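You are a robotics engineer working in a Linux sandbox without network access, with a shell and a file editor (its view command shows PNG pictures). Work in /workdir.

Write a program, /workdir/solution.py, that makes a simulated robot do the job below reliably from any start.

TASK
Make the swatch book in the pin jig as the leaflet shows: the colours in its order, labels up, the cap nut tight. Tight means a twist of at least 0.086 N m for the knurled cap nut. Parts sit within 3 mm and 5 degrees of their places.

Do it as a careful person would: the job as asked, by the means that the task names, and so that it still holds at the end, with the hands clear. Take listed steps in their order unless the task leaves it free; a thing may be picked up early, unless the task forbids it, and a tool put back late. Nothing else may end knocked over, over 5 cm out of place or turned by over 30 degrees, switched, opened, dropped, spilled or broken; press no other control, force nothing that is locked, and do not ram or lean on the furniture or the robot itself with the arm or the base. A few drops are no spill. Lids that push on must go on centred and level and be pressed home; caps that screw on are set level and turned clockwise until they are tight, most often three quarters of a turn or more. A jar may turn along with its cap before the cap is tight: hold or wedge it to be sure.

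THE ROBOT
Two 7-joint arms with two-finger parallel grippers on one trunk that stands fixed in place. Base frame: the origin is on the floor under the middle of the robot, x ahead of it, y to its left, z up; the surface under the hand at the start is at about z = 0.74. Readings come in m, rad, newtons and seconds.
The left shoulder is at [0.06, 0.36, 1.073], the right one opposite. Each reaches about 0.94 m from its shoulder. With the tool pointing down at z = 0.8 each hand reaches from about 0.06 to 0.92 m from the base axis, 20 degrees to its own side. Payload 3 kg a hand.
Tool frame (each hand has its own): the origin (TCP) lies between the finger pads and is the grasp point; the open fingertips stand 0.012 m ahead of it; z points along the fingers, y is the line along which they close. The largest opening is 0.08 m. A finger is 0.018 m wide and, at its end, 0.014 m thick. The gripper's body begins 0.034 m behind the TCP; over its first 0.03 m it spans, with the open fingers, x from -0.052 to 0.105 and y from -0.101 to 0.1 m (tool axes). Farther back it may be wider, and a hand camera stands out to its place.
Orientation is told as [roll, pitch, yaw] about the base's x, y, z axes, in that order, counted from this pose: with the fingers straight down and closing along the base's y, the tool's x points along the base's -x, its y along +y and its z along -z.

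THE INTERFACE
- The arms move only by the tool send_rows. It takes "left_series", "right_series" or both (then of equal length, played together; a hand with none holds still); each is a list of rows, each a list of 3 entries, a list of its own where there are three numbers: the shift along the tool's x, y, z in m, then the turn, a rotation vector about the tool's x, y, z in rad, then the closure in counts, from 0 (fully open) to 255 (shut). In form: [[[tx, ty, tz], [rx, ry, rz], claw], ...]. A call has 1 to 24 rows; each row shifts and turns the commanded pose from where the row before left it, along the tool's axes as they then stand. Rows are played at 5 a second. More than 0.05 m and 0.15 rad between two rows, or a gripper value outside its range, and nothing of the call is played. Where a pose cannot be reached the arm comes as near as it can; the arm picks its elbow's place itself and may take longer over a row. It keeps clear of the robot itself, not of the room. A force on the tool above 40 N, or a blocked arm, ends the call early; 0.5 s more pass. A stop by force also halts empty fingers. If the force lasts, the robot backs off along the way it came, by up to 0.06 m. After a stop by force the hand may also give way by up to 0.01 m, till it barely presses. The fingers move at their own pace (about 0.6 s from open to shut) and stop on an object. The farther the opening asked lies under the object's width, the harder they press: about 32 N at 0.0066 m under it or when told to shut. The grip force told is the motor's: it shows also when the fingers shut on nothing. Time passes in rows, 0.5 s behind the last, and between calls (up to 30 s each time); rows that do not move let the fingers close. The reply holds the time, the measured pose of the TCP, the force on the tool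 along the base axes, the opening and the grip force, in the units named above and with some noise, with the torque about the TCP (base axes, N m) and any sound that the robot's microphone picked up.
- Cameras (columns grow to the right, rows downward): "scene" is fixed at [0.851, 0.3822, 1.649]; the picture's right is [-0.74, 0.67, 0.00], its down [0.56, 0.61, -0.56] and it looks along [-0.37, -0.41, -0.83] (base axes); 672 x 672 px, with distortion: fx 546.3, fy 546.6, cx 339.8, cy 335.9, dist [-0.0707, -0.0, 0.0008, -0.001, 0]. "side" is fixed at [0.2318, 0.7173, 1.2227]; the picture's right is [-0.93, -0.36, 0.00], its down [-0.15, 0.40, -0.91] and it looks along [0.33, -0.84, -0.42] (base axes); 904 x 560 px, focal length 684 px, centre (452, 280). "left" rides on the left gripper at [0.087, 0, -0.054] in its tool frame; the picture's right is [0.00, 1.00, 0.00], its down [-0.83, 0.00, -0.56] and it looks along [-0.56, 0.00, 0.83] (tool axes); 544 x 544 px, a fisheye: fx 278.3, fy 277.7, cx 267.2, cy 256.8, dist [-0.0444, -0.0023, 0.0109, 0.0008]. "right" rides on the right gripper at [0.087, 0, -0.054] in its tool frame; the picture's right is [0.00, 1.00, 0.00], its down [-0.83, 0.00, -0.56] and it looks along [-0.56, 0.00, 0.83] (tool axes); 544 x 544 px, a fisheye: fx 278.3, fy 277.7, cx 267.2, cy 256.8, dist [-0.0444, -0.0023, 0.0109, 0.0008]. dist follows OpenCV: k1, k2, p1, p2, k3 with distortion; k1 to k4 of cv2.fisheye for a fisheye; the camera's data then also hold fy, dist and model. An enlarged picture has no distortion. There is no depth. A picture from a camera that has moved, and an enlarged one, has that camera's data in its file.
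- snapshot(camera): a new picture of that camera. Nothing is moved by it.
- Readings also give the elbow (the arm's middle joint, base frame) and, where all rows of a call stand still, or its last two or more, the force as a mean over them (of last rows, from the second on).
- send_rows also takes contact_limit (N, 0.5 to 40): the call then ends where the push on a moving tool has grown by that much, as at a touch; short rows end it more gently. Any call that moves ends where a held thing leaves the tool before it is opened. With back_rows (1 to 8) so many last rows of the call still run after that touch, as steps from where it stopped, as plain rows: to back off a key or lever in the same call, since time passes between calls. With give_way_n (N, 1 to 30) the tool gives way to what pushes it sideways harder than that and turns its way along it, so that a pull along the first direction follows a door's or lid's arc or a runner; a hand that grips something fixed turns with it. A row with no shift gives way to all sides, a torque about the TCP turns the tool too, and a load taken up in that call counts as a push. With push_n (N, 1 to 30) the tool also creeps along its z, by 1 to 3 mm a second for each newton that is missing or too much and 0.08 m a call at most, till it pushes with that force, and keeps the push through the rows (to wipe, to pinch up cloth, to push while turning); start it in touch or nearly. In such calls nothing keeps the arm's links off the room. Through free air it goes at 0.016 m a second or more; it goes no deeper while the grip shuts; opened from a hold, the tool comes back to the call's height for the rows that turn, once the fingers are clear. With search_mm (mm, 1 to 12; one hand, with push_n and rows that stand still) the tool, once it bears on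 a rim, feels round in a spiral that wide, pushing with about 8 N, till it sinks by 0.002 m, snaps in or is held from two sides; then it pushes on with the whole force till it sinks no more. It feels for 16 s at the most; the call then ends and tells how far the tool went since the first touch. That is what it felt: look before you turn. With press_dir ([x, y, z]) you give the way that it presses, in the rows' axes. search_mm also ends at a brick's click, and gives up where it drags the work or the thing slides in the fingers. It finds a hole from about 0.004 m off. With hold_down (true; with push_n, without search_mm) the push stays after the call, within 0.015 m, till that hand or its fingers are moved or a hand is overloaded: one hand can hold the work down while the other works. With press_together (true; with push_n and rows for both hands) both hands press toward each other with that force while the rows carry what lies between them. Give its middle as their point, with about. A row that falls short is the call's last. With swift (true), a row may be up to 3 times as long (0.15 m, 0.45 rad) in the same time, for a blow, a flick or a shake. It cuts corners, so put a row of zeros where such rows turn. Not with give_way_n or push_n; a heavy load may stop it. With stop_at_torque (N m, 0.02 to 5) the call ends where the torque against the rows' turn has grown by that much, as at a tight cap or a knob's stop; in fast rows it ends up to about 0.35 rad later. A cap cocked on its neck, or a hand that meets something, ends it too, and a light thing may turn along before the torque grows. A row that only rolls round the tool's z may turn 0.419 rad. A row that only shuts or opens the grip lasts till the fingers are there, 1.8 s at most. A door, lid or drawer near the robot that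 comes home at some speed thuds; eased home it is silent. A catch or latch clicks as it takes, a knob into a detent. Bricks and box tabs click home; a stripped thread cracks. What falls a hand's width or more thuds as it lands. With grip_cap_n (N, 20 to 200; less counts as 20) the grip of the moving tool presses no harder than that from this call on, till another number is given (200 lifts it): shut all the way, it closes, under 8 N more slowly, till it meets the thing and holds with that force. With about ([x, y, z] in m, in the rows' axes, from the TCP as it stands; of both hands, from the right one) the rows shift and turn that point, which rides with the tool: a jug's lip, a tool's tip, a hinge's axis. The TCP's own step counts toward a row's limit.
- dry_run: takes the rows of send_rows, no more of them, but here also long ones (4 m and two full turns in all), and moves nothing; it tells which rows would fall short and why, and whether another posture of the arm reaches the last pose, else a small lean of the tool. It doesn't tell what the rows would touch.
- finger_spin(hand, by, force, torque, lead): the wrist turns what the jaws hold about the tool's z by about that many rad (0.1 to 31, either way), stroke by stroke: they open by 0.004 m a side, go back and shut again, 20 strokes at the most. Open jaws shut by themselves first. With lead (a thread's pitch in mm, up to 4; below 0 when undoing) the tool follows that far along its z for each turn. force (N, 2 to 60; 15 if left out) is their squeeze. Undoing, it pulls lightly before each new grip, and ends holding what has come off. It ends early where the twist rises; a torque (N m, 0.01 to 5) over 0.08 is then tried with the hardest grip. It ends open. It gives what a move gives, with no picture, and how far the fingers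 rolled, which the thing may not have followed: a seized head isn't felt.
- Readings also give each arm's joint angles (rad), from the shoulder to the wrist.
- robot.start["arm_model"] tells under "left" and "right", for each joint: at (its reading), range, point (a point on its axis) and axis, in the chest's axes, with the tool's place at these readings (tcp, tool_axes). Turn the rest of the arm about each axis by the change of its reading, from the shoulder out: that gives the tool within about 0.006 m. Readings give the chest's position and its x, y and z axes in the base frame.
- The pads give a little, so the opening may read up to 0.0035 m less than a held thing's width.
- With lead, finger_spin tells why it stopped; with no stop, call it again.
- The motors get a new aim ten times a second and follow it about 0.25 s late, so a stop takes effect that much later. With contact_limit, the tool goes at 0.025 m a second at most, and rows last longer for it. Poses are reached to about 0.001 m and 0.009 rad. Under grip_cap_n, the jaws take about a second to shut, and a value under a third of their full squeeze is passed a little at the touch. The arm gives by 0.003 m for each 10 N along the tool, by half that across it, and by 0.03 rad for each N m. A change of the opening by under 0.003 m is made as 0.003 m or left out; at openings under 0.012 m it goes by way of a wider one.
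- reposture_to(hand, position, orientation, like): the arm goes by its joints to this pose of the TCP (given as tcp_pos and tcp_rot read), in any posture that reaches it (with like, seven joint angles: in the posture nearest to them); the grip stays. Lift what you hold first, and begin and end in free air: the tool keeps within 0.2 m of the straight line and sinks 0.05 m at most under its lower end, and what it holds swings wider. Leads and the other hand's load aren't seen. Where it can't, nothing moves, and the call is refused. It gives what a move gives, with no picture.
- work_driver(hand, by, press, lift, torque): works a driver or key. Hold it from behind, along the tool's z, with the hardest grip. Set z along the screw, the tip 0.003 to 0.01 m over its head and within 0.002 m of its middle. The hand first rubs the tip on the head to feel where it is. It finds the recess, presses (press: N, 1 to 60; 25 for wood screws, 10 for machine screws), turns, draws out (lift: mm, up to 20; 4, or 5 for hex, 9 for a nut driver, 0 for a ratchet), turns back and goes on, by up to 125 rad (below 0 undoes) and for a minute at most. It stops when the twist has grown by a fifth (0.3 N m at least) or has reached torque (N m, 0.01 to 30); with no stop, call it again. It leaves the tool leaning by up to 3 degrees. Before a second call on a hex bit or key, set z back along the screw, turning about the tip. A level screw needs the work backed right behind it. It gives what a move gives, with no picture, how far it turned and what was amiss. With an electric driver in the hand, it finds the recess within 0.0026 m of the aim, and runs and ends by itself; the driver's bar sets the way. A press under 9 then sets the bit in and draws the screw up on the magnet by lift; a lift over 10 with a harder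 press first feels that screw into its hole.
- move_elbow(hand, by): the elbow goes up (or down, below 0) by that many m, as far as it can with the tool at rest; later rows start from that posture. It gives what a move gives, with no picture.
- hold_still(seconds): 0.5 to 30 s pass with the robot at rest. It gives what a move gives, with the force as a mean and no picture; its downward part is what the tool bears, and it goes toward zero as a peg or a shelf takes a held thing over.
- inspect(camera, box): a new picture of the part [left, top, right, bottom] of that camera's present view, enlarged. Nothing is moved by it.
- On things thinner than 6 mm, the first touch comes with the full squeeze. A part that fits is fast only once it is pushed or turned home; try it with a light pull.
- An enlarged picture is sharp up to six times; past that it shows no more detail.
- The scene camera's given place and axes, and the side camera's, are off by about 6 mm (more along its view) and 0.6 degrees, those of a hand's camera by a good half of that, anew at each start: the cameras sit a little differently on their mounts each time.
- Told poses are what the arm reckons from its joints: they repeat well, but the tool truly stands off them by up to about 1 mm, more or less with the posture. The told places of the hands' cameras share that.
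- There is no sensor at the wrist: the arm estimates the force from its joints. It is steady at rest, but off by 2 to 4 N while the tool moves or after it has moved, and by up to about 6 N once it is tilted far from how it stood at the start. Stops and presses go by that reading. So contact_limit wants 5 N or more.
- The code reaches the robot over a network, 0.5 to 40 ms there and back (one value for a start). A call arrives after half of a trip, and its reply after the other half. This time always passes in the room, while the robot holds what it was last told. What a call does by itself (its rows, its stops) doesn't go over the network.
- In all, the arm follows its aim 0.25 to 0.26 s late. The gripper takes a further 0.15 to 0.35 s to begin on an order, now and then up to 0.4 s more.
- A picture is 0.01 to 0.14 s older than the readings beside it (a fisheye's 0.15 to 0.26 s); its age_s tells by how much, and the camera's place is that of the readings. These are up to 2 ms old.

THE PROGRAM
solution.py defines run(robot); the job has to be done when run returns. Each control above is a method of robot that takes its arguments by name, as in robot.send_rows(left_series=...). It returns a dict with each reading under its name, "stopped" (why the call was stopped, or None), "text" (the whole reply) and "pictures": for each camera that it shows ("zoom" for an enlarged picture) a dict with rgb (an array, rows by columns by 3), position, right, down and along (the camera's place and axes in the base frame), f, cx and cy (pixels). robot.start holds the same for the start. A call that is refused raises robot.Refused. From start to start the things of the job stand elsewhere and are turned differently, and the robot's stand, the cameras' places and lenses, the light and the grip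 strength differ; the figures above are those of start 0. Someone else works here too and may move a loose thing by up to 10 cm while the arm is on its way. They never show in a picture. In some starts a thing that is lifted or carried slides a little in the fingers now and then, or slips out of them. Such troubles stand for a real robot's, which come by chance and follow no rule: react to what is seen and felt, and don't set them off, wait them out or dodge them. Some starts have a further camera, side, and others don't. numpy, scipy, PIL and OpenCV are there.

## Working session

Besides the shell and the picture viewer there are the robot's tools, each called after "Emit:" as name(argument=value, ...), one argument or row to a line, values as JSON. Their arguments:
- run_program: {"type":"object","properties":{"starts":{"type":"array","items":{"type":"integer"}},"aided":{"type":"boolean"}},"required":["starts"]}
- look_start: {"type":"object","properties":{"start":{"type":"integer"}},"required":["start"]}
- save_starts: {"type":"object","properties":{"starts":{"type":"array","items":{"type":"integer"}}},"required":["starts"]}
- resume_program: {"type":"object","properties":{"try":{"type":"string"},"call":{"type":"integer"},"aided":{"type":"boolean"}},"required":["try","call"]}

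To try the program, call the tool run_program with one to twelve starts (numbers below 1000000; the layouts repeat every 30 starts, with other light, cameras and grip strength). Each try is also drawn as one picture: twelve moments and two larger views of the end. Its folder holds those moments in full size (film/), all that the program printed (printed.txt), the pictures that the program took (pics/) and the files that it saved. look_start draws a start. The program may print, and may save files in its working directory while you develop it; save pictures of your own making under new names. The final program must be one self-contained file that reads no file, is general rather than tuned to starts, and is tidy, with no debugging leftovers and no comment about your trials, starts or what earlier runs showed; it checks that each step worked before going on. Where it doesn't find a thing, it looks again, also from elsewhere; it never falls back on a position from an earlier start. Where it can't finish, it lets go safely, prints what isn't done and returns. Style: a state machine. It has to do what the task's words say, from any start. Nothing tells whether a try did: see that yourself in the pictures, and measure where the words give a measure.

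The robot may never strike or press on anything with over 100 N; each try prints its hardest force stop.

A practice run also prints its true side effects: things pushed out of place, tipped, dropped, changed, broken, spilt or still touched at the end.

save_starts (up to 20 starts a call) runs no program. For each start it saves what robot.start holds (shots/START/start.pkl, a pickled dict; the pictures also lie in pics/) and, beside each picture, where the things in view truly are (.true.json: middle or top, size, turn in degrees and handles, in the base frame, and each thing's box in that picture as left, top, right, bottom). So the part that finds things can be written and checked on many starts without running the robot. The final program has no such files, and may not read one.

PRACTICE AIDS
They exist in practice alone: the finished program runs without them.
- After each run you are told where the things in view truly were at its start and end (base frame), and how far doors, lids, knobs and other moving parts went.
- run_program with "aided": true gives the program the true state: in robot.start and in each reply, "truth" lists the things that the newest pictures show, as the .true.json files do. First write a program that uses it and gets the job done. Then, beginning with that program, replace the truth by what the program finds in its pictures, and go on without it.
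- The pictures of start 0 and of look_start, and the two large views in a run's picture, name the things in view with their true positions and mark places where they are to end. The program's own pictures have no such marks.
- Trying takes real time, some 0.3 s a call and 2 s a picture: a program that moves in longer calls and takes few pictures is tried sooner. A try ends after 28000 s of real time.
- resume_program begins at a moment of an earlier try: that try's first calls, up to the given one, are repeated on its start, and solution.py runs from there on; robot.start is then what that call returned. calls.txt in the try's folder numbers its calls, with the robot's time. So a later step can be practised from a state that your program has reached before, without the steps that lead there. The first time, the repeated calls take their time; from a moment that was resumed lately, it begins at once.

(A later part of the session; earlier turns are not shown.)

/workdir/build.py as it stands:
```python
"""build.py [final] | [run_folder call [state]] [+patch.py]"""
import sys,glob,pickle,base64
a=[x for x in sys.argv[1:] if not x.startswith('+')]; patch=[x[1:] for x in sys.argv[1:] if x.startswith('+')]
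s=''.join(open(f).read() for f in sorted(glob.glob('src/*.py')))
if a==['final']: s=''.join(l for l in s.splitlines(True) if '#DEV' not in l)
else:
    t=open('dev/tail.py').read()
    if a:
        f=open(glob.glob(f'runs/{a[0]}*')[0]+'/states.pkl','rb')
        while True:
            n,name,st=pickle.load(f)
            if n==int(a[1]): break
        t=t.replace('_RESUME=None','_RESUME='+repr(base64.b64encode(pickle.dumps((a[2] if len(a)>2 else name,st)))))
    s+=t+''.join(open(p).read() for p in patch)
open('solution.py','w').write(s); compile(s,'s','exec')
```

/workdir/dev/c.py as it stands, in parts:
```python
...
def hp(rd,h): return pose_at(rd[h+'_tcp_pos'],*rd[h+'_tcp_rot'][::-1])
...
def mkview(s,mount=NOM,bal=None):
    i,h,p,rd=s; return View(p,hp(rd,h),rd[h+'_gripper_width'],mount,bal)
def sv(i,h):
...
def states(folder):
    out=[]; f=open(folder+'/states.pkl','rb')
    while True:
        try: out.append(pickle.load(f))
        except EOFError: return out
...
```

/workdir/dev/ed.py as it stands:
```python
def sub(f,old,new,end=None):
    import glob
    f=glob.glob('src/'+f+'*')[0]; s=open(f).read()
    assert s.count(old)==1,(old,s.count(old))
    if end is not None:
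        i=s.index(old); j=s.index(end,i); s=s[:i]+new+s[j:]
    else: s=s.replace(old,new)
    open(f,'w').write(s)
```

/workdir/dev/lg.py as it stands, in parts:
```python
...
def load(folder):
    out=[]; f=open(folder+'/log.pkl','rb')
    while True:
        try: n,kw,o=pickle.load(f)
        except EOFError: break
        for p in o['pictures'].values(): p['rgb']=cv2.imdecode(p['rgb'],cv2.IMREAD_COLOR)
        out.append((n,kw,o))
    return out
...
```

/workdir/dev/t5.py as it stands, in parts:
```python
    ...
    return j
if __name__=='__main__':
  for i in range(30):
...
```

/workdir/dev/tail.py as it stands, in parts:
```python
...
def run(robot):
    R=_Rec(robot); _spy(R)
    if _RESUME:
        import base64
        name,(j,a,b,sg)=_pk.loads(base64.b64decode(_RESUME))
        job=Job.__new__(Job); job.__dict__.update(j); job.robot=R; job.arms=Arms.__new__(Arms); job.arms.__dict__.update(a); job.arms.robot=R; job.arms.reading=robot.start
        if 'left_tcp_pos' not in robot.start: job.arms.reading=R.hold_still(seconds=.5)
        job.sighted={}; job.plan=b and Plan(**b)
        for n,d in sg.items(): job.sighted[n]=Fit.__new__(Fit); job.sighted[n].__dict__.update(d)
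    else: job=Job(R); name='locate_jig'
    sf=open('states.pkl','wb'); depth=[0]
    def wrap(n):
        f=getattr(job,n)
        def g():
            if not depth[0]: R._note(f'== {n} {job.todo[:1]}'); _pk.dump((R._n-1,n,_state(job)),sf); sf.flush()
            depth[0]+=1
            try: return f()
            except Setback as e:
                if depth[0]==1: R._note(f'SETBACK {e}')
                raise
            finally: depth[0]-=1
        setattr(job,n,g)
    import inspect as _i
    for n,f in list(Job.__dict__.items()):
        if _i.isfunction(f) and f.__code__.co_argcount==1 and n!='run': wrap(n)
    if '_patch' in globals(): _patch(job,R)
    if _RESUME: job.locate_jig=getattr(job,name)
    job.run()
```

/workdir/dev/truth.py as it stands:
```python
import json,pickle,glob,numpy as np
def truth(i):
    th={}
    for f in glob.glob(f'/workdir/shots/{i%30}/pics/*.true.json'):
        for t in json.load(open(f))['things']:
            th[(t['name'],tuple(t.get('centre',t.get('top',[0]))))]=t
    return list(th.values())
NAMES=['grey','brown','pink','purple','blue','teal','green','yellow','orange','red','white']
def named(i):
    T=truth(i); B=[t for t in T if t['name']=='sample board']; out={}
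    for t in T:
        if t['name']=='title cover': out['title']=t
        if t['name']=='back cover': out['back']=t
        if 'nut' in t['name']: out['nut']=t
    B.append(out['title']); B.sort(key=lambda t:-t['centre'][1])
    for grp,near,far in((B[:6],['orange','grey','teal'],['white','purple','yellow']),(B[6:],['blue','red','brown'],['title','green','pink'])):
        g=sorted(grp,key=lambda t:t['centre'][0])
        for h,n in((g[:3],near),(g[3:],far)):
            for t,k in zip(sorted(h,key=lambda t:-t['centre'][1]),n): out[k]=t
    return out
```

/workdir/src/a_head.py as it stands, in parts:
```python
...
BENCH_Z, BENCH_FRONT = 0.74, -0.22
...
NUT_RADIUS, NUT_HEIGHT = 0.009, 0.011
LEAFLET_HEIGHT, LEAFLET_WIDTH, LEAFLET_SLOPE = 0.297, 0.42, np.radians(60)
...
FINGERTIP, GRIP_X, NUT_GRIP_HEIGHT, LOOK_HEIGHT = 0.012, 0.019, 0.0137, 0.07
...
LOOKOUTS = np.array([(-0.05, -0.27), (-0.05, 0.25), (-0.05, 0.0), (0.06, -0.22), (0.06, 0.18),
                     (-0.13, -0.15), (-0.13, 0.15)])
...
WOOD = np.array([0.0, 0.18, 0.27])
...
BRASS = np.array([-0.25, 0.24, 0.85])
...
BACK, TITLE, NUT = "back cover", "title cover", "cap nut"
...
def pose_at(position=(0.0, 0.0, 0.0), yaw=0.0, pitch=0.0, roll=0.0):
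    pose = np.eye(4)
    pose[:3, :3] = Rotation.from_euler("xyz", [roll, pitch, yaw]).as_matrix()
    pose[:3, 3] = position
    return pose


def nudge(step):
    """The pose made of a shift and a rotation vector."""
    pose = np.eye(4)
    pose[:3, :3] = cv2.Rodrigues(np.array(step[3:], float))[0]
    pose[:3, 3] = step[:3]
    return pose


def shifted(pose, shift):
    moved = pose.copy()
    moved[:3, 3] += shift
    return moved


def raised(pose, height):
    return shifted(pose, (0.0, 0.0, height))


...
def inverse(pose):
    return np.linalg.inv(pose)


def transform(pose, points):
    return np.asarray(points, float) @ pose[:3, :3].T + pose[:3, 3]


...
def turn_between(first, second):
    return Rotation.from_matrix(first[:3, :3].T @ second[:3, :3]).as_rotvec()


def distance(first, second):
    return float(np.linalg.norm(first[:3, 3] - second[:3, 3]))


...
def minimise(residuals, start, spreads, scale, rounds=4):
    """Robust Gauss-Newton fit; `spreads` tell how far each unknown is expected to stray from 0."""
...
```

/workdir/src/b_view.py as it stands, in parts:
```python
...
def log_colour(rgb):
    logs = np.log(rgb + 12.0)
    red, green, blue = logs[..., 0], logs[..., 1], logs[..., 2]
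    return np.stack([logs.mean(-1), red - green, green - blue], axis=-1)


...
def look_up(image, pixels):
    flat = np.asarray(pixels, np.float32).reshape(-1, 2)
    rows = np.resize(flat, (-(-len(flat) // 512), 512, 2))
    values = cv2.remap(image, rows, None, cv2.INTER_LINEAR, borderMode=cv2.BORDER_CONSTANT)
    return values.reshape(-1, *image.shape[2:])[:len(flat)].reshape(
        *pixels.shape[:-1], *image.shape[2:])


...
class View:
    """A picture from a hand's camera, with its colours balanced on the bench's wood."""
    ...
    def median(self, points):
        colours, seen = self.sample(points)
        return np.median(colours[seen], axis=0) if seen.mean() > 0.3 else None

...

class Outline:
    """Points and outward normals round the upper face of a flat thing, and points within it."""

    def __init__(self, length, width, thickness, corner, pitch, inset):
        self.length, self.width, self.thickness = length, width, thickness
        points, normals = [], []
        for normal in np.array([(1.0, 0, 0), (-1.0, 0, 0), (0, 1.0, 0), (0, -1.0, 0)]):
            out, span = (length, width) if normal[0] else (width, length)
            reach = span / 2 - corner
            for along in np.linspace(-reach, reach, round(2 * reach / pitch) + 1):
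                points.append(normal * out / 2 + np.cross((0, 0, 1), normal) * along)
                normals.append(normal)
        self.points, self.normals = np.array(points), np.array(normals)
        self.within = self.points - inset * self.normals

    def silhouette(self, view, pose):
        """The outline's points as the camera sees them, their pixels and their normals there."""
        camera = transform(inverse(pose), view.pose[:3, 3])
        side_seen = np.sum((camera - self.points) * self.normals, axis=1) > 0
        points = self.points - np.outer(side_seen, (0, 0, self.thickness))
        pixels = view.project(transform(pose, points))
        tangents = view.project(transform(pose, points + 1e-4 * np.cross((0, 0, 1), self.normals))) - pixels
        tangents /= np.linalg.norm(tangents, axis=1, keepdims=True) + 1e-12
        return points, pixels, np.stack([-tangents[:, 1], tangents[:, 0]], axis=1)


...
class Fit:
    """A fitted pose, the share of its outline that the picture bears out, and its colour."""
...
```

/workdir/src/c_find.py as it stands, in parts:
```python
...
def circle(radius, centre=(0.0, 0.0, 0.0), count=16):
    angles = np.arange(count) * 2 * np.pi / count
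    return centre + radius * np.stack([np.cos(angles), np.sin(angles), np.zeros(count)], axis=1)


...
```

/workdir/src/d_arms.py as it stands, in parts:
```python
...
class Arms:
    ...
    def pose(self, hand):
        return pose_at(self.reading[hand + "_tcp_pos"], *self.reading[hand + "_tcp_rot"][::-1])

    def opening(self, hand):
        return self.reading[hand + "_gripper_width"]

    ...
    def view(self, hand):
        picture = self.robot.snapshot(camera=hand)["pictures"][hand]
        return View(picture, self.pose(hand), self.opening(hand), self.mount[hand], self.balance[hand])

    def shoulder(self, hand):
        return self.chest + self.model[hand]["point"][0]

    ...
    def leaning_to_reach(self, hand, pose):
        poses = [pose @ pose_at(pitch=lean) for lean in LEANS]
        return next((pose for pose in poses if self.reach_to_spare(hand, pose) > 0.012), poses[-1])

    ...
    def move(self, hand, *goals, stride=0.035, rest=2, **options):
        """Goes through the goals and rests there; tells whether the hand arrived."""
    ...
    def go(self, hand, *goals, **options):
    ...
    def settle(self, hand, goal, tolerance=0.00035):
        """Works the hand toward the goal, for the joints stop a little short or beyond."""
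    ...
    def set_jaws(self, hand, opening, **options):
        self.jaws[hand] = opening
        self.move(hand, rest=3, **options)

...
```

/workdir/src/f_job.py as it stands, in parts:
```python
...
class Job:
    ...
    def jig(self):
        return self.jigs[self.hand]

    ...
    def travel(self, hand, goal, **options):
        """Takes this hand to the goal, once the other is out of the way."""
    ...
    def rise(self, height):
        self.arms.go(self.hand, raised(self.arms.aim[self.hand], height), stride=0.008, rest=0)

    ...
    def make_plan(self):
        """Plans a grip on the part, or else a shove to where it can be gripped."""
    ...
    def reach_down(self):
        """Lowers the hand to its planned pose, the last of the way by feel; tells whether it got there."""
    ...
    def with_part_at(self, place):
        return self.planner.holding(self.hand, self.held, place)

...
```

Emit:
resume_program(
  try="027_start108",
  call=328,
  aided=true,
)

```text
start 108: the program ran to its end; ended at 515 s after 15 calls; force stops 0; side effects: fan cap is still touched; picture: runs/030_start108/film.png
truly, at the start (base frame, m): back cover middle [0.463, 0.097, 0.776], turned 71.0 degrees; sample board middle [0.407, 0.121, 0.755], turned -98.0 degrees; sample board middle [0.391, -0.406, 0.755], turned -93.0 degrees; sample board middle [0.547, -0.416, 0.755], turned -95.0 degrees; sample board middle [0.561, 0.098, 0.755], turned -97.0 degrees; sample board middle [0.402, -0.243, 0.755], turned -94.0 degrees; sample board middle [0.395, 0.04, 0.755], turned -99.0 degrees; sample board middle [0.552, -0.335, 0.755], turned -92.0 degrees; sample board middle [0.549, 0.017, 0.755], turned -99.0 degrees; sample board middle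 [0.419, 0.202, 0.755], turned -98.0 degrees; sample board middle [0.397, -0.325, 0.755], turned -93.0 degrees; sample board middle [0.573, 0.179, 0.755], turned -99.0 degrees; title cover middle [0.557, -0.253, 0.755], turned -94.0 degrees; knurled cap nut middle [0.444, -0.492, 0.746], turned 150.0 degrees; punched section middle [0.581, 0.33, 0.829], turned -90.0 degrees; drying rack middle [0.474, -0.33, 0.747], turned -94.0 degrees
truly, at the end (base frame, m): back cover middle [0.53, -0.12, 0.783], turned -90.0 degrees; sample board middle [0.531, -0.12, 0.767], turned -90.0 degrees; sample board middle [0.531, -0.12, 0.77], turned -90.0 degrees; sample board middle [0.531, -0.12, 0.772], turned -90.0 degrees; sample board middle [0.53, -0.12, 0.775], turned -90.0 degrees; sample board middle [0.53, -0.12, 0.777], turned -90.0 degrees; sample board middle [0.53, -0.12, 0.779], turned -90.0 degrees; sample board middle [0.529, -0.12, 0.782], turned -90.0 degrees; sample board middle [0.53, -0.12, 0.784], turned -90.0 degrees; sample board middle [0.53, -0.12, 0.787], turned -90.0 degrees; sample board middle [0.529, -0.12, 0.789], turned -90.0 degrees; sample board middle [0.529, -0.12, 0.792], turned -90.0 degrees; title cover middle [0.528, -0.12, 0.794], turned -90.0 degrees; knurled cap nut middle [0.576, -0.12, 0.812], turned 144.0 degrees; leaflet middle [0.747, -0.106, 0.873], turned -89.0 degrees; cover rest middle [0.383, -0.12, 0.747], turned -90.0 degrees
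(2.5, 0) [[528, -120, 777], [579, -120, 806]] [ 0.9  1.4 -2.5] 10 : it sank and bears again, or is held from two sides; the co [' [-0.0017, 0.0015, -0.0018]'] [[527, -120, 778], [576, -118, 802]]
stuck [[530, -120, 783], [576, -120, 812]]
```

```bash
cd /workdir && cat > dev/p_s.py <<'E'

def _patch(job,R):
    def exp():
        hand,arms=job.hand,job.arms
        def z():
            o=R.inspect(camera=hand,box=[222,280,322,380]); return [np.round(np.array(t['centre'])*1000).astype(int).tolist() for t in o['truth'] if 'nut' in t['name'] or 'back c' in t['name']]
        on=shifted(job.with_part_at(raised(job.seat,job.thread_left)),(.0013,.0005,0))
        off=OFF
        arms.set_jaws(hand,0.0,grip_cap_n=200)
        job.travel(hand,raised(on,.012))
        g=shifted(on,(off[0]/1e3,off[1]/1e3,.003))
        arms.go(hand,g,stride=.004,rest=1); arms.settle(hand,g); a=z()
        t=arms.reading['t']
        arms.move(hand,rest=10,push_n=6,search_mm=4)
        print(off,a,((arms.pose(hand)[:3,3]-on[:3,3])*1000).round(1),round(arms.reading['t']-t),(arms.reading['stopped'] or '')[30:130],[l[-27:] for l in arms.reading['text'].split('\n') if 'went' in l],z())
        arms.aim[hand]=arms.pose(hand)
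        arms.set_jaws(hand,.03); print(z())
    job.place_nut=exp
OFF=(-2.5,0)
E
python build.py 027_start108 328 place_nut +dev/p_s.py
```

```text
(no output)
```

Emit:
resume_program(
  try="027_start108",
  call=328,
  aided=true,
)

```text
start 108: the program ran to its end; ended at 509 s after 11 calls; force stops 0; side effects: none; picture: runs/031_start108/film.png
truly, at the start (base frame, m): back cover middle [0.463, 0.097, 0.776], turned 71.0 degrees; sample board middle [0.407, 0.121, 0.755], turned -98.0 degrees; sample board middle [0.391, -0.406, 0.755], turned -93.0 degrees; sample board middle [0.547, -0.416, 0.755], turned -95.0 degrees; sample board middle [0.561, 0.098, 0.755], turned -97.0 degrees; sample board middle [0.402, -0.243, 0.755], turned -94.0 degrees; sample board middle [0.395, 0.04, 0.755], turned -99.0 degrees; sample board middle [0.552, -0.335, 0.755], turned -92.0 degrees; sample board middle [0.549, 0.017, 0.755], turned -99.0 degrees; sample board middle [0.419, 0.202, 0.755], turned -98.0 degrees; sample board middle [0.397, -0.325, 0.755], turned -93.0 degrees; sample board middle [0.573, 0.179, 0.755], turned -99.0 degrees; title cover middle [0.557, -0.253, 0.755], turned -94.0 degrees; knurled cap nut middle [0.444, -0.492, 0.746], turned 150.0 degrees; punched section middle [0.581, 0.33, 0.829], turned -90.0 degrees; drying rack middle [0.474, -0.33, 0.747], turned -94.0 degrees
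truly, at the end (base frame, m): back cover middle [0.528, -0.12, 0.777], turned -89.0 degrees; sample board middle [0.528, -0.12, 0.762], turned -90.0 degrees; sample board middle [0.528, -0.12, 0.764], turned -89.0 degrees; sample board middle [0.528, -0.12, 0.766], turned -89.0 degrees; sample board middle [0.528, -0.12, 0.769], turned -89.0 degrees; sample board middle [0.527, -0.12, 0.771], turned -90.0 degrees; sample board middle [0.528, -0.12, 0.774], turned -90.0 degrees; sample board middle [0.528, -0.12, 0.776], turned -90.0 degrees; sample board middle [0.528, -0.12, 0.778], turned -90.0 degrees; sample board middle [0.528, -0.12, 0.781], turned -89.0 degrees; sample board middle [0.528, -0.12, 0.783], turned -90.0 degrees; sample board middle [0.528, -0.12, 0.786], turned -89.0 degrees; title cover middle [0.528, -0.12, 0.788], turned -89.0 degrees; knurled cap nut middle [0.576, -0.12, 0.801], turned 136.0 degrees; leaflet middle [0.747, -0.106, 0.873], turned -89.0 degrees; cover rest middle [0.383, -0.12, 0.747], turned -90.0 degrees
(-2.5, 0) [[528, -120, 777], [573, -120, 807]] [-0.9  0.9 -2.6] 11 : it sank and bears again, or is held from two sides; the commanded pose is now the measured one ['h: [0.002, 0.0011, -0.0018]'] [[528, -120, 778], [576, -119, 802]]
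[[528, -120, 777], [576, -120, 801]]
```

```bash
cd /workdir && sed -i 's/^OFF=.*/OFF=(-1.5,-2)/' solution.py
```

```text
(no output)
```

Emit:
resume_program(
  try="027_start108",
  call=328,
  aided=true,
)

```text
start 108: the program ran to its end; ended at 510 s after 9 calls; force stops 0; side effects: none; picture: runs/032_start108/film.png
truly, at the start (base frame, m): back cover middle [0.463, 0.097, 0.776], turned 71.0 degrees; sample board middle [0.407, 0.121, 0.755], turned -98.0 degrees; sample board middle [0.391, -0.406, 0.755], turned -93.0 degrees; sample board middle [0.547, -0.416, 0.755], turned -95.0 degrees; sample board middle [0.561, 0.098, 0.755], turned -97.0 degrees; sample board middle [0.402, -0.243, 0.755], turned -94.0 degrees; sample board middle [0.395, 0.04, 0.755], turned -99.0 degrees; sample board middle [0.552, -0.335, 0.755], turned -92.0 degrees; sample board middle [0.549, 0.017, 0.755], turned -99.0 degrees; sample board middle [0.419, 0.202, 0.755], turned -98.0 degrees; sample board middle [0.397, -0.325, 0.755], turned -93.0 degrees; sample board middle [0.573, 0.179, 0.755], turned -99.0 degrees; title cover middle [0.557, -0.253, 0.755], turned -94.0 degrees; knurled cap nut middle [0.444, -0.492, 0.746], turned 150.0 degrees; punched section middle [0.581, 0.33, 0.829], turned -90.0 degrees; drying rack middle [0.474, -0.33, 0.747], turned -94.0 degrees
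truly, at the end (base frame, m): back cover middle [0.528, -0.121, 0.777], turned -90.0 degrees; sample board middle [0.528, -0.12, 0.762], turned -90.0 degrees; sample board middle [0.527, -0.12, 0.764], turned -90.0 degrees; sample board middle [0.528, -0.12, 0.766], turned -90.0 degrees; sample board middle [0.527, -0.12, 0.769], turned -90.0 degrees; sample board middle [0.527, -0.12, 0.771], turned -90.0 degrees; sample board middle [0.528, -0.12, 0.774], turned -91.0 degrees; sample board middle [0.527, -0.12, 0.776], turned -90.0 degrees; sample board middle [0.528, -0.12, 0.778], turned -90.0 degrees; sample board middle [0.528, -0.12, 0.781], turned -90.0 degrees; sample board middle [0.527, -0.12, 0.783], turned -90.0 degrees; sample board middle [0.528, -0.12, 0.786], turned -90.0 degrees; title cover middle [0.528, -0.12, 0.788], turned -90.0 degrees; knurled cap nut middle [0.576, -0.121, 0.801], turned 140.0 degrees; leaflet middle [0.747, -0.106, 0.873], turned -89.0 degrees; cover rest middle [0.383, -0.12, 0.747], turned -90.0 degrees
(-1.5, -2) [[528, -120, 777], [574, -122, 807]] [-1.2 -1.1 -2.8] 14 : it sank and bears again, or is held from two sides; the commanded pose is now the measured one [': [0.0005, 0.0009, -0.0022]'] [[528, -121, 777], [576, -121, 801]]
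[[528, -121, 777], [576, -121, 801]]
```

```bash
cd /workdir && sed -i 's/^OFF=.*/OFF=(2,3.5)/' solution.py
```

```text
(no output)
```

Emit:
resume_program(
  try="027_start108",
  call=328,
  aided=true,
)

```text
start 108: the program ran to its end; ended at 507 s after 9 calls; force stops 0; side effects: none; picture: runs/033_start108/film.png
truly, at the start (base frame, m): back cover middle [0.463, 0.097, 0.776], turned 71.0 degrees; sample board middle [0.407, 0.121, 0.755], turned -98.0 degrees; sample board middle [0.391, -0.406, 0.755], turned -93.0 degrees; sample board middle [0.547, -0.416, 0.755], turned -95.0 degrees; sample board middle [0.561, 0.098, 0.755], turned -97.0 degrees; sample board middle [0.402, -0.243, 0.755], turned -94.0 degrees; sample board middle [0.395, 0.04, 0.755], turned -99.0 degrees; sample board middle [0.552, -0.335, 0.755], turned -92.0 degrees; sample board middle [0.549, 0.017, 0.755], turned -99.0 degrees; sample board middle [0.419, 0.202, 0.755], turned -98.0 degrees; sample board middle [0.397, -0.325, 0.755], turned -93.0 degrees; sample board middle [0.573, 0.179, 0.755], turned -99.0 degrees; title cover middle [0.557, -0.253, 0.755], turned -94.0 degrees; knurled cap nut middle [0.444, -0.492, 0.746], turned 150.0 degrees; punched section middle [0.581, 0.33, 0.829], turned -90.0 degrees; drying rack middle [0.474, -0.33, 0.747], turned -94.0 degrees
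truly, at the end (base frame, m): back cover middle [0.529, -0.12, 0.777], turned -89.0 degrees; sample board middle [0.528, -0.12, 0.762], turned -90.0 degrees; sample board middle [0.529, -0.12, 0.764], turned -89.0 degrees; sample board middle [0.529, -0.12, 0.766], turned -89.0 degrees; sample board middle [0.529, -0.12, 0.769], turned -89.0 degrees; sample board middle [0.528, -0.12, 0.771], turned -89.0 degrees; sample board middle [0.529, -0.12, 0.774], turned -90.0 degrees; sample board middle [0.528, -0.12, 0.776], turned -90.0 degrees; sample board middle [0.529, -0.12, 0.778], turned -90.0 degrees; sample board middle [0.529, -0.12, 0.781], turned -90.0 degrees; sample board middle [0.528, -0.12, 0.783], turned -89.0 degrees; sample board middle [0.529, -0.12, 0.786], turned -90.0 degrees; title cover middle [0.529, -0.12, 0.788], turned -89.0 degrees; knurled cap nut middle [0.577, -0.12, 0.801], turned 156.0 degrees; leaflet middle [0.747, -0.106, 0.873], turned -89.0 degrees; cover rest middle [0.383, -0.12, 0.747], turned -90.0 degrees
(2, 3.5) [[528, -120, 777], [578, -116, 806]] [ 2.5  0.8 -1.9] 11 : it sank and bears again, or is held from two sides; the commanded pose is now the measured one [' [0.0003, -0.0028, -0.0011]'] [[529, -120, 779], [578, -119, 802]]
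[[529, -120, 777], [577, -120, 801]]
```

```bash
cd /workdir && python - <<'E'
import sys
sys.path.insert(0,'dev')
from ed import sub
sub('b','''class Outline:''','''class CloseUp:
    """An enlarged part of a hand camera's picture, which has no distortion."""

    def __init__(self, picture, view):
        self.picture, self.pose = picture, view.pose
        rgb = cv2.GaussianBlur(np.asarray(picture["rgb"], np.float32), (0, 0), 1.0)
        self.colour = log_colour(rgb) - view.balance.astype(np.float32)

    def project(self, points):
        local = (np.asarray(points, float) - self.pose[:3, 3]) @ self.pose[:3, :3]
        return self.picture["f"] * local[..., :2] / local[..., 2:] + (self.picture["cx"], self.picture["cy"])


class Outline:''')
sub('d','''    def shoulder(self''','''    def close_up(self, hand, view, point):
        column, row = np.clip(view.project(point), 50, np.array(view.open.shape[::-1]) - 50).round().astype(int).tolist()
        reply = self.robot.inspect(camera=hand, box=[column - 50, row - 50, column + 50, row + 50])
        return CloseUp(reply["pictures"]["zoom"], view)

    def shoulder(self''')
E
cat > dev/p_z.py <<'E'

def _patch(job,R):
    def exp():
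        arms=job.arms; h='right'
        def z():
            o=R.snapshot(camera=h); v=View(o['pictures'][h],arms.pose(h),arms.opening(h),arms.mount[h],arms.balance[h])
            p=[t['centre'] for t in o['truth'] if 'nut' in t['name']]
            if p: arms.close_up(h,v,np.array(p[0])); return np.array(p[0])
        p=np.array([t['centre'] for t in R.start['truth'] if 'nut' in t['name']][0]); p0=p
        rng=np.random.default_rng(int(p[0]*1000))
        job.todo=[NUT]
        for k in range(4):
            job.travel(h,arms.leaning_to_reach(h,pose_at(job.jig[:3,3]+(*LOOKOUTS[0],.22)))); q=z()
            p=p if q is None else q
            pose=pose_at((*p[:2],BENCH_Z)); job.sighted[NUT]=Fit(pose,1,BRASS); job.make_plan()
            if job.plan is None or job.plan.hand!=h: return
            arms.jaws[h]=.032; job.travel(h,raised(pose@job.plan.pose,LOOK_HEIGHT)); z()
            if k==3: return
            job.reach_down(); arms.set_jaws(h,0.); z(); job.rise(.055); z()
            g=arms.aim[h]@pose_at(pitch=-rng.uniform(.5,.75)); arms.move(h,g); arms.set_jaws(h,.032); job.rise(.05)
    job.next_part=exp
E
python build.py +dev/p_z.py
```

```text
(no output)
```

Emit:
run_program(
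  starts=[98,101,109,114,116],
  aided=true,
)

```text
start 98: the program ran to its end; ended at 303 s after 237 calls; force stops 0; side effects: fan cap on the floor; picture: runs/034_start98/film.png
truly, at the start (base frame, m): back cover middle [0.514, 0.214, 0.776], turned -94.0 degrees; sample board middle [0.449, 0.169, 0.755], turned -87.0 degrees; sample board middle [0.451, -0.356, 0.755], turned -93.0 degrees; sample board middle [0.607, -0.367, 0.755], turned -95.0 degrees; sample board middle [0.605, 0.177, 0.755], turned -86.0 degrees; sample board middle [0.463, -0.192, 0.755], turned -94.0 degrees; sample board middle [0.453, 0.087, 0.755], turned -88.0 degrees; sample board middle [0.613, -0.286, 0.755], turned -93.0 degrees; sample board middle [0.609, 0.095, 0.755], turned -88.0 degrees; sample board middle [0.445, 0.251, 0.755], turned -87.0 degrees; sample board middle [0.457, -0.274, 0.755], turned -94.0 degrees; sample board middle [0.6, 0.259, 0.755], turned -88.0 degrees; title cover middle [0.619, -0.204, 0.755], turned -94.0 degrees; knurled cap nut middle [0.458, -0.449, 0.746], turned 109.0 degrees; drying rack middle [0.527, 0.173, 0.747], turned -87.0 degrees; back board middle [0.507, 0.38, 0.829], turned -90.0 degrees
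truly, at the end (base frame, m): back cover middle [0.514, 0.214, 0.776], turned -94.0 degrees; sample board middle [0.449, 0.169, 0.755], turned -87.0 degrees; sample board middle [0.451, -0.356, 0.755], turned -93.0 degrees; sample board middle [0.607, -0.367, 0.755], turned -95.0 degrees; sample board middle [0.605, 0.177, 0.755], turned -86.0 degrees; sample board middle [0.463, -0.192, 0.755], turned -94.0 degrees; sample board middle [0.453, 0.087, 0.755], turned -88.0 degrees; sample board middle [0.613, -0.286, 0.755], turned -93.0 degrees; sample board middle [0.609, 0.095, 0.755], turned -88.0 degrees; sample board middle [0.445, 0.251, 0.755], turned -87.0 degrees; sample board middle [0.457, -0.274, 0.755], turned -94.0 degrees; sample board middle [0.6, 0.259, 0.755], turned -88.0 degrees; title cover middle [0.619, -0.204, 0.755], turned -94.0 degrees; knurled cap nut middle [0.593, -0.5, 0.006], turned -78.0 degrees; punched section middle [0.445, 0.38, 0.829], turned -90.0 degrees; back board middle [0.507, 0.38, 0.829], turned -90.0 degrees
cap nut: the right hand did not get to where it was sent
cap nut: the right hand did not get to where it was sent
cap nut: it was not found
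cap nut: there is no room to grip it
cap nut: it was not found
cap nut: it was not found
cap nut: it was not found
cap nut: it was not found
cap nut: it was not found
Not done: cap nut

start 101: the program ran to its end; ended at 69 s after 50 calls; force stops 0; side effects: fan cap on the floor; picture: runs/034_start101/film.png
truly, at the start (base frame, m): back cover middle [0.504, -0.374, 0.776], turned 58.0 degrees; sample board middle [0.532, 0.131, 0.755], turned -90.0 degrees; sample board middle [0.491, -0.373, 0.755], turned -93.0 degrees; sample board middle [0.647, -0.385, 0.755], turned -95.0 degrees; sample board middle [0.688, 0.131, 0.755], turned -89.0 degrees; sample board middle [0.503, -0.21, 0.755], turned -94.0 degrees; sample board middle [0.532, 0.049, 0.755], turned -91.0 degrees; sample board middle [0.653, -0.303, 0.755], turned -93.0 degrees; sample board middle [0.688, 0.049, 0.755], turned -91.0 degrees; sample board middle [0.532, 0.213, 0.755], turned -90.0 degrees; sample board middle [0.497, -0.292, 0.755], turned -94.0 degrees; sample board middle [0.688, 0.213, 0.755], turned -91.0 degrees; title cover middle [0.659, -0.221, 0.755], turned -94.0 degrees; knurled cap nut middle [0.689, -0.459, 0.746], turned -17.0 degrees; drying rack middle [0.61, 0.131, 0.747], turned -90.0 degrees; punched section middle [0.619, 0.38, 0.829], turned -90.0 degrees
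truly, at the end (base frame, m): back cover middle [0.504, -0.374, 0.776], turned 58.0 degrees; sample board middle [0.532, 0.131, 0.755], turned -90.0 degrees; sample board middle [0.491, -0.373, 0.755], turned -93.0 degrees; sample board middle [0.647, -0.385, 0.755], turned -95.0 degrees; sample board middle [0.688, 0.131, 0.755], turned -89.0 degrees; sample board middle [0.503, -0.21, 0.755], turned -94.0 degrees; sample board middle [0.532, 0.049, 0.755], turned -91.0 degrees; sample board middle [0.653, -0.303, 0.755], turned -93.0 degrees; sample board middle [0.688, 0.049, 0.755], turned -91.0 degrees; sample board middle [0.532, 0.213, 0.755], turned -90.0 degrees; sample board middle [0.497, -0.292, 0.755], turned -94.0 degrees; sample board middle [0.688, 0.213, 0.755], turned -91.0 degrees; title cover middle [0.659, -0.221, 0.755], turned -94.0 degrees; knurled cap nut middle [0.471, -0.78, 0.006], turned 20.0 degrees; drying rack middle [0.575, -0.297, 0.747], turned -94.0 degrees; punched section middle [0.495, 0.38, 0.829], turned -90.0 degrees

start 109: the program ran to its end; ended at 112 s after 89 calls; force stops 1, the hardest at 40 N; side effects: none; picture: runs/034_start109/film.png
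truly, at the start (base frame, m): back cover middle [0.522, -0.289, 0.776], turned 25.0 degrees; sample board middle [0.431, 0.176, 0.755], turned -90.0 degrees; sample board middle [0.392, -0.368, 0.755], turned -88.0 degrees; sample board middle [0.548, -0.363, 0.755], turned -90.0 degrees; sample board middle [0.587, 0.177, 0.755], turned -89.0 degrees; sample board middle [0.388, -0.204, 0.755], turned -89.0 degrees; sample board middle [0.432, 0.094, 0.755], turned -90.0 degrees; sample board middle [0.546, -0.282, 0.755], turned -87.0 degrees; sample board middle [0.588, 0.095, 0.755], turned -91.0 degrees; sample board middle [0.431, 0.258, 0.755], turned -89.0 degrees; sample board middle [0.39, -0.286, 0.755], turned -88.0 degrees; sample board middle [0.587, 0.259, 0.755], turned -91.0 degrees; title cover middle [0.544, -0.2, 0.755], turned -88.0 degrees; knurled cap nut middle [0.511, -0.447, 0.746], turned 11.0 degrees; stitcher flywheel middle [0.49, -0.588, 1.195], turned to -0.0 degrees (shut 0.0, open 360.0); drying rack middle [0.509, 0.176, 0.747], turned -90.0 degrees
truly, at the end (base frame, m): back cover middle [0.522, -0.289, 0.776], turned 25.0 degrees; sample board middle [0.431, 0.176, 0.755], turned -90.0 degrees; sample board middle [0.392, -0.368, 0.755], turned -88.0 degrees; sample board middle [0.548, -0.363, 0.755], turned -90.0 degrees; sample board middle [0.587, 0.177, 0.755], turned -89.0 degrees; sample board middle [0.388, -0.204, 0.755], turned -89.0 degrees; sample board middle [0.432, 0.094, 0.755], turned -90.0 degrees; sample board middle [0.546, -0.282, 0.755], turned -87.0 degrees; sample board middle [0.588, 0.095, 0.755], turned -91.0 degrees; sample board middle [0.431, 0.258, 0.755], turned -89.0 degrees; sample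 board middle [0.39, -0.286, 0.755], turned -88.0 degrees; sample board middle [0.587, 0.259, 0.755], turned -91.0 degrees; title cover middle [0.544, -0.2, 0.755], turned -88.0 degrees; knurled cap nut middle [0.691, -0.442, 0.746], turned 7.0 degrees; back board middle [0.457, 0.38, 0.829], turned -90.0 degrees; drying rack middle [0.468, -0.284, 0.747], turned -88.0 degrees
truly, parts that move: stitcher flywheel turns from 0 (shut) to 360 (open) degrees: -0 at the start, -0 to -0 on the way, -0 at the end

start 114: the program ran to its end; ended at 122 s after 88 calls; force stops 0; side effects: none; picture: runs/034_start114/film.png
truly, at the start (base frame, m): back cover middle [0.487, -0.236, 0.776], turned 134.0 degrees; sample board middle [0.45, 0.162, 0.755], turned -88.0 degrees; sample board middle [0.463, -0.362, 0.755], turned -89.0 degrees; sample board middle [0.619, -0.362, 0.755], turned -91.0 degrees; sample board middle [0.606, 0.167, 0.755], turned -87.0 degrees; sample board middle [0.463, -0.198, 0.755], turned -90.0 degrees; sample board middle [0.453, 0.08, 0.755], turned -89.0 degrees; sample board middle [0.619, -0.28, 0.755], turned -89.0 degrees; sample board middle [0.609, 0.085, 0.755], turned -89.0 degrees; sample board middle [0.447, 0.244, 0.755], turned -88.0 degrees; sample board middle [0.463, -0.28, 0.755], turned -90.0 degrees; sample board middle [0.603, 0.249, 0.755], turned -89.0 degrees; title cover middle [0.619, -0.198, 0.755], turned -90.0 degrees; knurled cap nut middle [0.428, -0.427, 0.746], turned 70.0 degrees; drying rack middle [0.541, -0.28, 0.747], turned -90.0 degrees; drying rack middle [0.528, 0.164, 0.747], turned -88.0 degrees
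truly, at the end (base frame, m): back cover middle [0.487, -0.236, 0.776], turned 134.0 degrees; sample board middle [0.45, 0.162, 0.755], turned -88.0 degrees; sample board middle [0.463, -0.362, 0.755], turned -89.0 degrees; sample board middle [0.619, -0.362, 0.755], turned -91.0 degrees; sample board middle [0.606, 0.167, 0.755], turned -87.0 degrees; sample board middle [0.463, -0.198, 0.755], turned -90.0 degrees; sample board middle [0.453, 0.08, 0.755], turned -89.0 degrees; sample board middle [0.619, -0.28, 0.755], turned -89.0 degrees; sample board middle [0.609, 0.085, 0.755], turned -89.0 degrees; sample board middle [0.447, 0.244, 0.755], turned -88.0 degrees; sample board middle [0.463, -0.28, 0.755], turned -90.0 degrees; sample board middle [0.603, 0.249, 0.755], turned -89.0 degrees; title cover middle [0.619, -0.198, 0.755], turned -90.0 degrees; knurled cap nut middle [0.452, -0.466, 0.746], turned 4.0 degrees; drying rack middle [0.541, -0.28, 0.747], turned -90.0 degrees; punched section middle [0.445, 0.38, 0.829], turned -90.0 degrees
truly, parts that move: stitcher driver slides from 0 (shut) to 28 (open) mm: -0 at the start, -0 to -0 on the way, -0 at the end

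start 116: the program ran to its end; ended at 71 s after 51 calls; force stops 0; side effects: fan cap on the floor; picture: runs/034_start116/film.png
truly, at the start (base frame, m): back cover middle [0.472, -0.346, 0.776], turned -177.0 degrees; sample board middle [0.45, 0.133, 0.755], turned -90.0 degrees; sample board middle [0.454, -0.402, 0.755], turned -85.0 degrees; sample board middle [0.609, -0.391, 0.755], turned -87.0 degrees; sample board middle [0.606, 0.134, 0.755], turned -89.0 degrees; sample board middle [0.442, -0.239, 0.755], turned -86.0 degrees; sample board middle [0.451, 0.051, 0.755], turned -90.0 degrees; sample board middle [0.603, -0.309, 0.755], turned -85.0 degrees; sample board middle [0.607, 0.052, 0.755], turned -91.0 degrees; sample board middle [0.449, 0.215, 0.755], turned -89.0 degrees; sample board middle [0.448, -0.321, 0.755], turned -85.0 degrees; sample board middle [0.605, 0.216, 0.755], turned -91.0 degrees; title cover middle [0.597, -0.227, 0.755], turned -86.0 degrees; knurled cap nut middle [0.5, -0.48, 0.746], turned 70.0 degrees; drying rack middle [0.528, 0.133, 0.747], turned -90.0 degrees; stitcher flywheel middle [0.54, -0.588, 1.195], turned to -0.0 degrees (shut 0.0, open 360.0)
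truly, at the end (base frame, m): back cover middle [0.472, -0.346, 0.776], turned -177.0 degrees; sample board middle [0.45, 0.133, 0.755], turned -90.0 degrees; sample board middle [0.454, -0.402, 0.755], turned -85.0 degrees; sample board middle [0.609, -0.391, 0.755], turned -87.0 degrees; sample board middle [0.606, 0.134, 0.755], turned -89.0 degrees; sample board middle [0.442, -0.239, 0.755], turned -86.0 degrees; sample board middle [0.451, 0.051, 0.755], turned -90.0 degrees; sample board middle [0.603, -0.309, 0.755], turned -85.0 degrees; sample board middle [0.607, 0.052, 0.755], turned -91.0 degrees; sample board middle [0.449, 0.215, 0.755], turned -89.0 degrees; sample board middle [0.448, -0.321, 0.755], turned -85.0 degrees; sample board middle [0.605, 0.216, 0.755], turned -91.0 degrees; title cover middle [0.597, -0.227, 0.755], turned -86.0 degrees; knurled cap nut middle [0.365, -0.706, 0.009], turned 124.0 degrees; drying rack middle [0.525, -0.315, 0.747], turned -86.0 degrees; punched section middle [0.445, 0.38, 0.829], turned -90.0 degrees
truly, parts that move: stitcher flywheel turns from 0 (shut) to 360 (open) degrees: -0 at the start, -0 to -0 on the way, -0 at the end
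```

```bash
cd /workdir && cat > dev/z.py <<'E'
from c import *
def zooms(pat):
    out=[]
    for d in sorted(glob.glob('runs/'+pat+'*')):
        a=states(d)[-1][2][1]; rd=None; last=None
        for i,(n,kw,o) in enumerate(load(d)):
            if 'left_tcp_pos' in o: rd=o
            if n=='snapshot': last=o['pictures'][kw['camera']]
            if n=='inspect' and last is not None:
                h=kw['camera']; v=View(last,hp(rd,h),rd[h+'_gripper_width'],a['mount'][h],a['balance'][h])
                t=[np.array(t['centre']) for t in o.get('truth',[]) if 'nut' in t['name']]
                out.append((d[5:].replace('start','')+':'+str(i),v,CloseUp(o['pictures']['zoom'],v),t[0] if t else None))
    return out
def sheet(T,n=8,s=150):
    T=[cv2.resize(t,(s,s),interpolation=cv2.INTER_AREA) for t in T]; T+=[T[0]*0]*(-len(T)%n)
    cv2.imwrite('v/a.png',np.vstack([np.hstack(T[k:k+n]) for k in range(0,len(T),n)]))
if __name__=='__main__':
    T=[]
    for name,v,z,t in zooms(sys.argv[1]):
        im=z.picture['rgb'][...,::-1].copy()
        if t is not None: cv2.circle(im,tuple(np.int32(z.project(t))),6,(0,0,255),-1)
        cv2.putText(im,name[4:]+f" {im.shape[1]}x{im.shape[0]}",(5,50),0,1.6,(255,255,255),3); T.append(im)
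    sheet(T)
E
python dev/z.py 034
```

```text
(no output)
```

View /workdir/v/a.png

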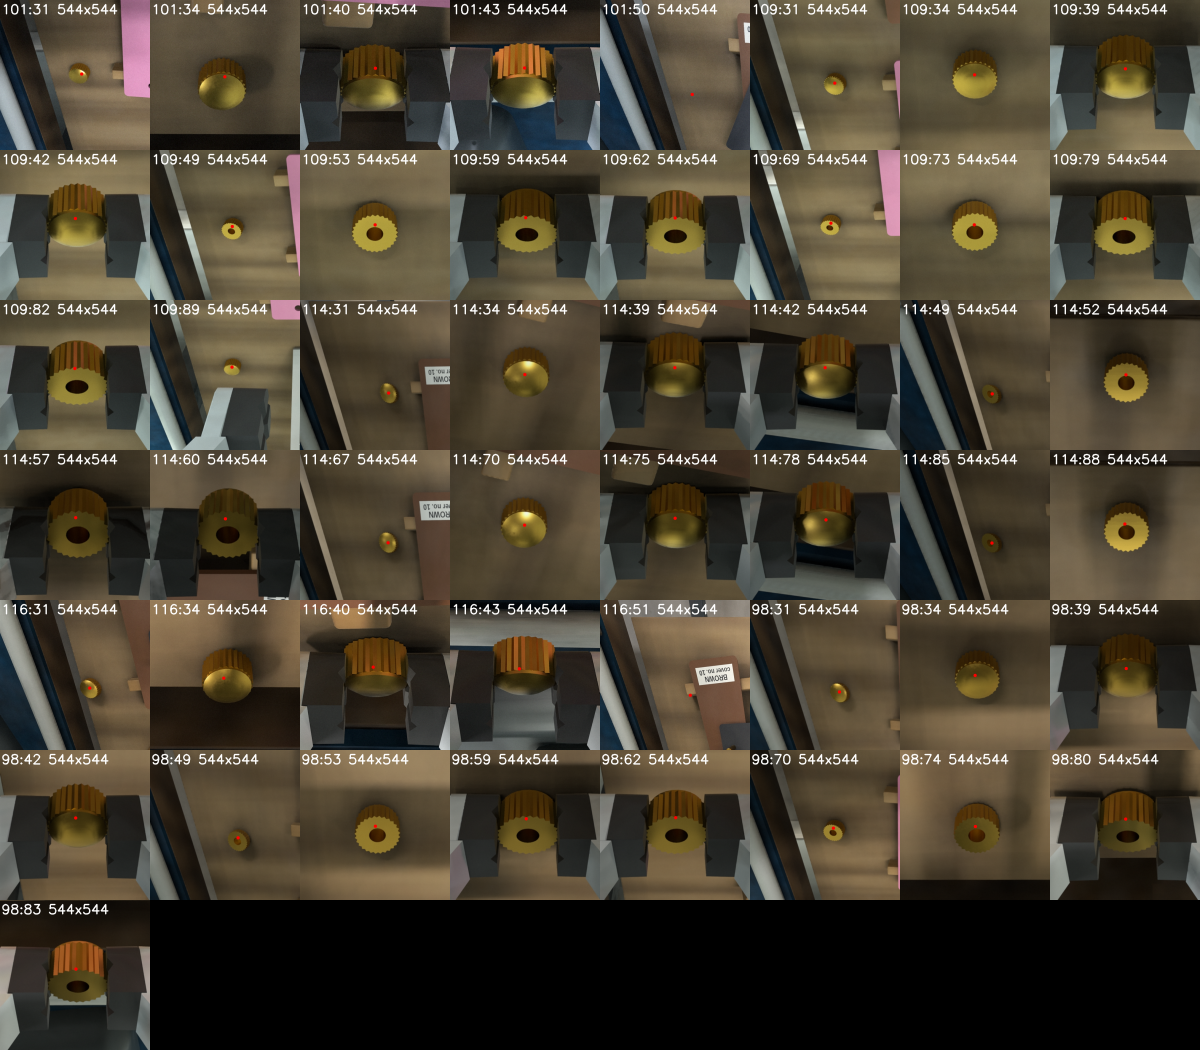

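```bash
cd /workdir && grep -n "force on the tool\|40" runs/034_start109/trace.txt | grep '!!' | cut -c1-260 | head -3; python - <<'E'
import sys
sys.path.insert(0,'dev')
from ed import sub
sub('c','def held_nut_edges','''NUT_RIMS = np.vstack([circle(radius, (0.0, 0.0, z), 48) for radius, z in NUT_PROFILE])


def fit_nut(view, guess, spreads):
    """Moves the guess until the nut's silhouette covers the brass in a close-up."""
    rays, step = circle(1.0, count=48)[:, :2], np.zeros(6)
    middle = pose_at((0.0, 0.0, NUT_HEIGHT / 2))
    per_pixel = distance(guess, view.pose) / view.picture["f"]

    def placed(step):
        return guess @ middle @ nudge(step) @ inverse(middle)

    def misses(step):
        extents = np.max(view.project(transform(placed(step), NUT_RIMS)) @ rays.T, axis=0)
        return np.max(edge @ rays.T - extents, axis=1) * per_pixel

    for scale in (0.002, 0.0007, 0.0003):
        lines = (view.project((placed(step) @ middle)[:3, 3])
                 + rays[:, None] * np.arange(0.0, 1.6 * NUT_RADIUS / per_pixel)[:, None])
        brass = np.clip((look_up(view.colour, lines)[..., 2] - WOOD[2] - 0.17) / 0.08, -1.0, 1.0)
        edge = lines[np.arange(len(rays)), np.argmax(np.cumsum(brass, axis=1), axis=1)]
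        step = minimise(misses, step, spreads, scale)
    return Fit(placed(step), float(np.mean(np.abs(misses(step)) < 0.0005)), BRASS)


def shows_bore(view, pose):
    """Whether a dark hole lies where this pose of the nut puts its dome."""
    bore, face = (np.median(look_up(view.colour, view.project(transform(pose, circle(radius, (0, 0, NUT_HEIGHT)))))[:, 0])
                  for radius in (0.0015, 0.006))
    view.bore = face - bore#DEV
    return face - bore > 0.3


''','def find_nuts')
sub('a','LEAFLET_HEIGHT, LEAFLET_WIDTH','''NUT_PROFILE = ((0.0088, 0.0), (0.0088, 0.0098), (0.008, 0.0105))       # radii and their heights
LEAFLET_HEIGHT, LEAFLET_WIDTH''')
E
cat > dev/z2.py <<'E'
from z import *
import c
Z=[x for x in zooms('034') if x[3] is not None and x[3][2]>.7]
T=[]; rng=np.random.default_rng(0)
for name,v,z,t in Z:
    g=pose_at(t-(0,0,.0055)+rng.normal(0,.0015,3)); d=distance(g,z.pose)
    f=fit_nut(z,g,(.005,.005,.005,.1,.1,.001)); shows_bore(z,f.pose)
    if d<.2: print(name[4:],f"d{d:.2f} s{f.support:.2f}",((transform(f.pose,(0,0,.0055))-t)*1000).round(1),'hand',(transform(inverse(v.hand_pose),f.pose[:3,3])*1000).round(1) if d<.13 else '',np.degrees(turn_between(np.eye(4),f.pose))[:2].round(1),f'{z.bore:.2f}')
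    else: print(name[4:],f"s{f.support:.2f} {z.bore:.2f}")
    im=z.picture['rgb'][...,::-1].copy(); m=z.colour[...,2]>WOOD[2]+.17; im[~m]//=3
    cv2.polylines(im,[cv2.convexHull(np.int32(z.project(transform(f.pose,NUT_RIMS))))],True,(0,255,0),2)
    T.append(im[120:424,120:424])
sheet(T,10,110)
E
python dev/z2.py
```

```text
54:39 insp r {'box': [217, 300, 317, 400]} !! ['4.58 times; it has an f, cx and cy of its own']
57:42 insp r {'box': [216, 301, 316, 401]} !! ['4.57 times; it has an f, cx and cy of its own']
67:50 move r {'by': 0.3} t=70.0 p=[478.3,-340.9,967.9] r=[0.004,0.0,0.002] w=0.0317 g=0.0 F=[-0.6,-0.1,0.3] q=[2.4,0.3,-2.3,2.6,0.3,0.8,-0.2] !! ['right hand out of reach, approached as far as the arm can: row 1']
101:31 s1.00 -0.02
101:34 d0.16 s1.00 [-1.1 -3.6  0.5] hand  [4.  0.5] 0.04
101:40 d0.11 s1.00 [-0.6 -3.9  0.6] hand [  3.5  -0.5 -13.9] [5.4 0.3] -0.14
101:43 d0.11 s0.98 [-0.4 -4.1  0.2] hand [  4.2  -0.4 -14.4] [ 5.5 -0.8] -0.05
109:31 s1.00 -0.06
109:34 d0.17 s1.00 [ 0.6 -0.  -0.7] hand  [-0.3  2.1] -0.06
109:39 d0.12 s1.00 [ 1.4 -0.  -1.3] hand [  0.8   0.6 -14.4] [0.8 3.3] -0.14
109:42 d0.12 s1.00 [ 1.6  0.4 -2. ] hand [  1.8   0.6 -15.1] [1.2 3.4] -0.15
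109:49 s1.00 1.29
109:53 d0.17 s1.00 [ 0.4 -0.2  1.9] hand  [-0.2  2.6] 1.26
109:59 d0.12 s0.98 [0.4 0.4 1.2] hand [  1.1   0.5 -12.4] [-0.3  0.6] 1.61
109:62 d0.12 s0.98 [2.5 0.1 0.2] hand [  2.2   0.5 -13.1] [-0.6  0.6] 1.49
109:69 s1.00 1.30
109:73 d0.17 s1.00 [-0.1  0.2  1.6] hand  [-0.1  1.3] 1.25
109:79 d0.12 s0.96 [ 0.7 -0.4  1.4] hand [  0.9   0.5 -12.1] [-0.1 -0.1] 1.62
109:82 d0.11 s1.00 [1.7 0.6 0.8] hand [  1.9   0.5 -12.7] [-0.2  0.4] 1.56
109:89 s0.98 -0.01
114:31 s0.77 0.05
114:34 d0.16 s1.00 [ 0.7 -0.9 -2.6] hand  [2.3 1.1] 0.19
114:39 d0.11 s1.00 [ 0.3 -1.3 -1.5] hand [  1.5   0.3 -14.5] [3.6 0.8] -0.16
114:42 d0.11 s1.00 [ 0.9 -2.2 -1.7] hand [  2.1   0.3 -14.8] [ 2.6 -0.7] -0.10
114:49 s0.50 0.43
114:52 d0.17 s1.00 [-0.2  0.5  1.9] hand  [3.5 0.6] 1.25
114:57 d0.11 s0.98 [-0.6  1.3  1.2] hand [  1.1   0.3 -15.7] [0.3 0.8] 1.13
114:60 d0.11 s0.96 [-0.7  2.1 -0. ] hand [  2.6   0.3 -17.1] [1.7 0.2] 0.96
114:67 s0.96 0.11
114:70 d0.16 s1.00 [-0.  -0.9 -2.4] hand  [2.  0.8] 0.19
114:75 d0.11 s1.00 [ 0.6 -0.9 -1.3] hand [  0.7   0.3 -14.2] [3.  0.8] -0.24
114:78 d0.11 s0.96 [ 0.3 -2.3 -3.4] hand [  2.1   0.3 -15.2] [1.7 0.2] -0.15
114:85 s0.88 0.35
114:88 d0.17 s1.00 [-0.7  0.9  1.1] hand  [ 0.  -0.3] 1.30
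116:31 s1.00 0.26
116:34 d0.15 s1.00 [ 1.3 -0.  -0.3] hand  [ 4.4 -0.4] 0.33
116:40 d0.10 s0.98 [ 0.9 -4.2 -1.7] hand [  0.4   0.8 -18.3] [3.5 0.1] 0.04
116:43 d0.11 s0.98 [ 1.5 -5.4 -3. ] hand [  2.1   0.8 -19.6] [3.7 0.2] 0.02
98:31 s0.98 0.25
98:34 d0.17 s1.00 [ 0.7  0.8 -1.1] hand  [-0.6  1.3] -0.04
98:39 d0.12 s1.00 [ 0.7  0.4 -1.1] hand [ -0.1   0.4 -14.1] [0.3 4.2] -0.13
98:42 d0.12 s1.00 [ 1.8  0.5 -1.7] hand [  0.6   0.3 -14.6] [0. 4.] -0.15
98:49 s1.00 0.47
98:53 d0.17 s1.00 [0.8 0.8 1.5] hand  [-0.2  2. ] 1.13
98:59 d0.12 s0.98 [1.4 0.4 0.6] hand [  1.6   0.3 -12.3] [-0.7  0.5] 1.36
98:62 d0.12 s1.00 [ 2.9  0.1 -0.1] hand [  2.8   0.3 -13.1] [-0.8 -0.1] 1.33
98:70 s1.00 1.14
98:74 d0.17 s1.00 [ 0.6 -0.8  0.8] hand  [2.7 0.4] 0.69
98:80 d0.11 s1.00 [ 0.6 -1.   0.7] hand [  0.7   0.5 -13.2] [ 0.8 -0.6] 0.93
98:83 d0.12 s1.00 [ 0.5 -2.1 -0.1] hand [  2.1   0.3 -14.3] [-0.3 -0.2] 1.02
```

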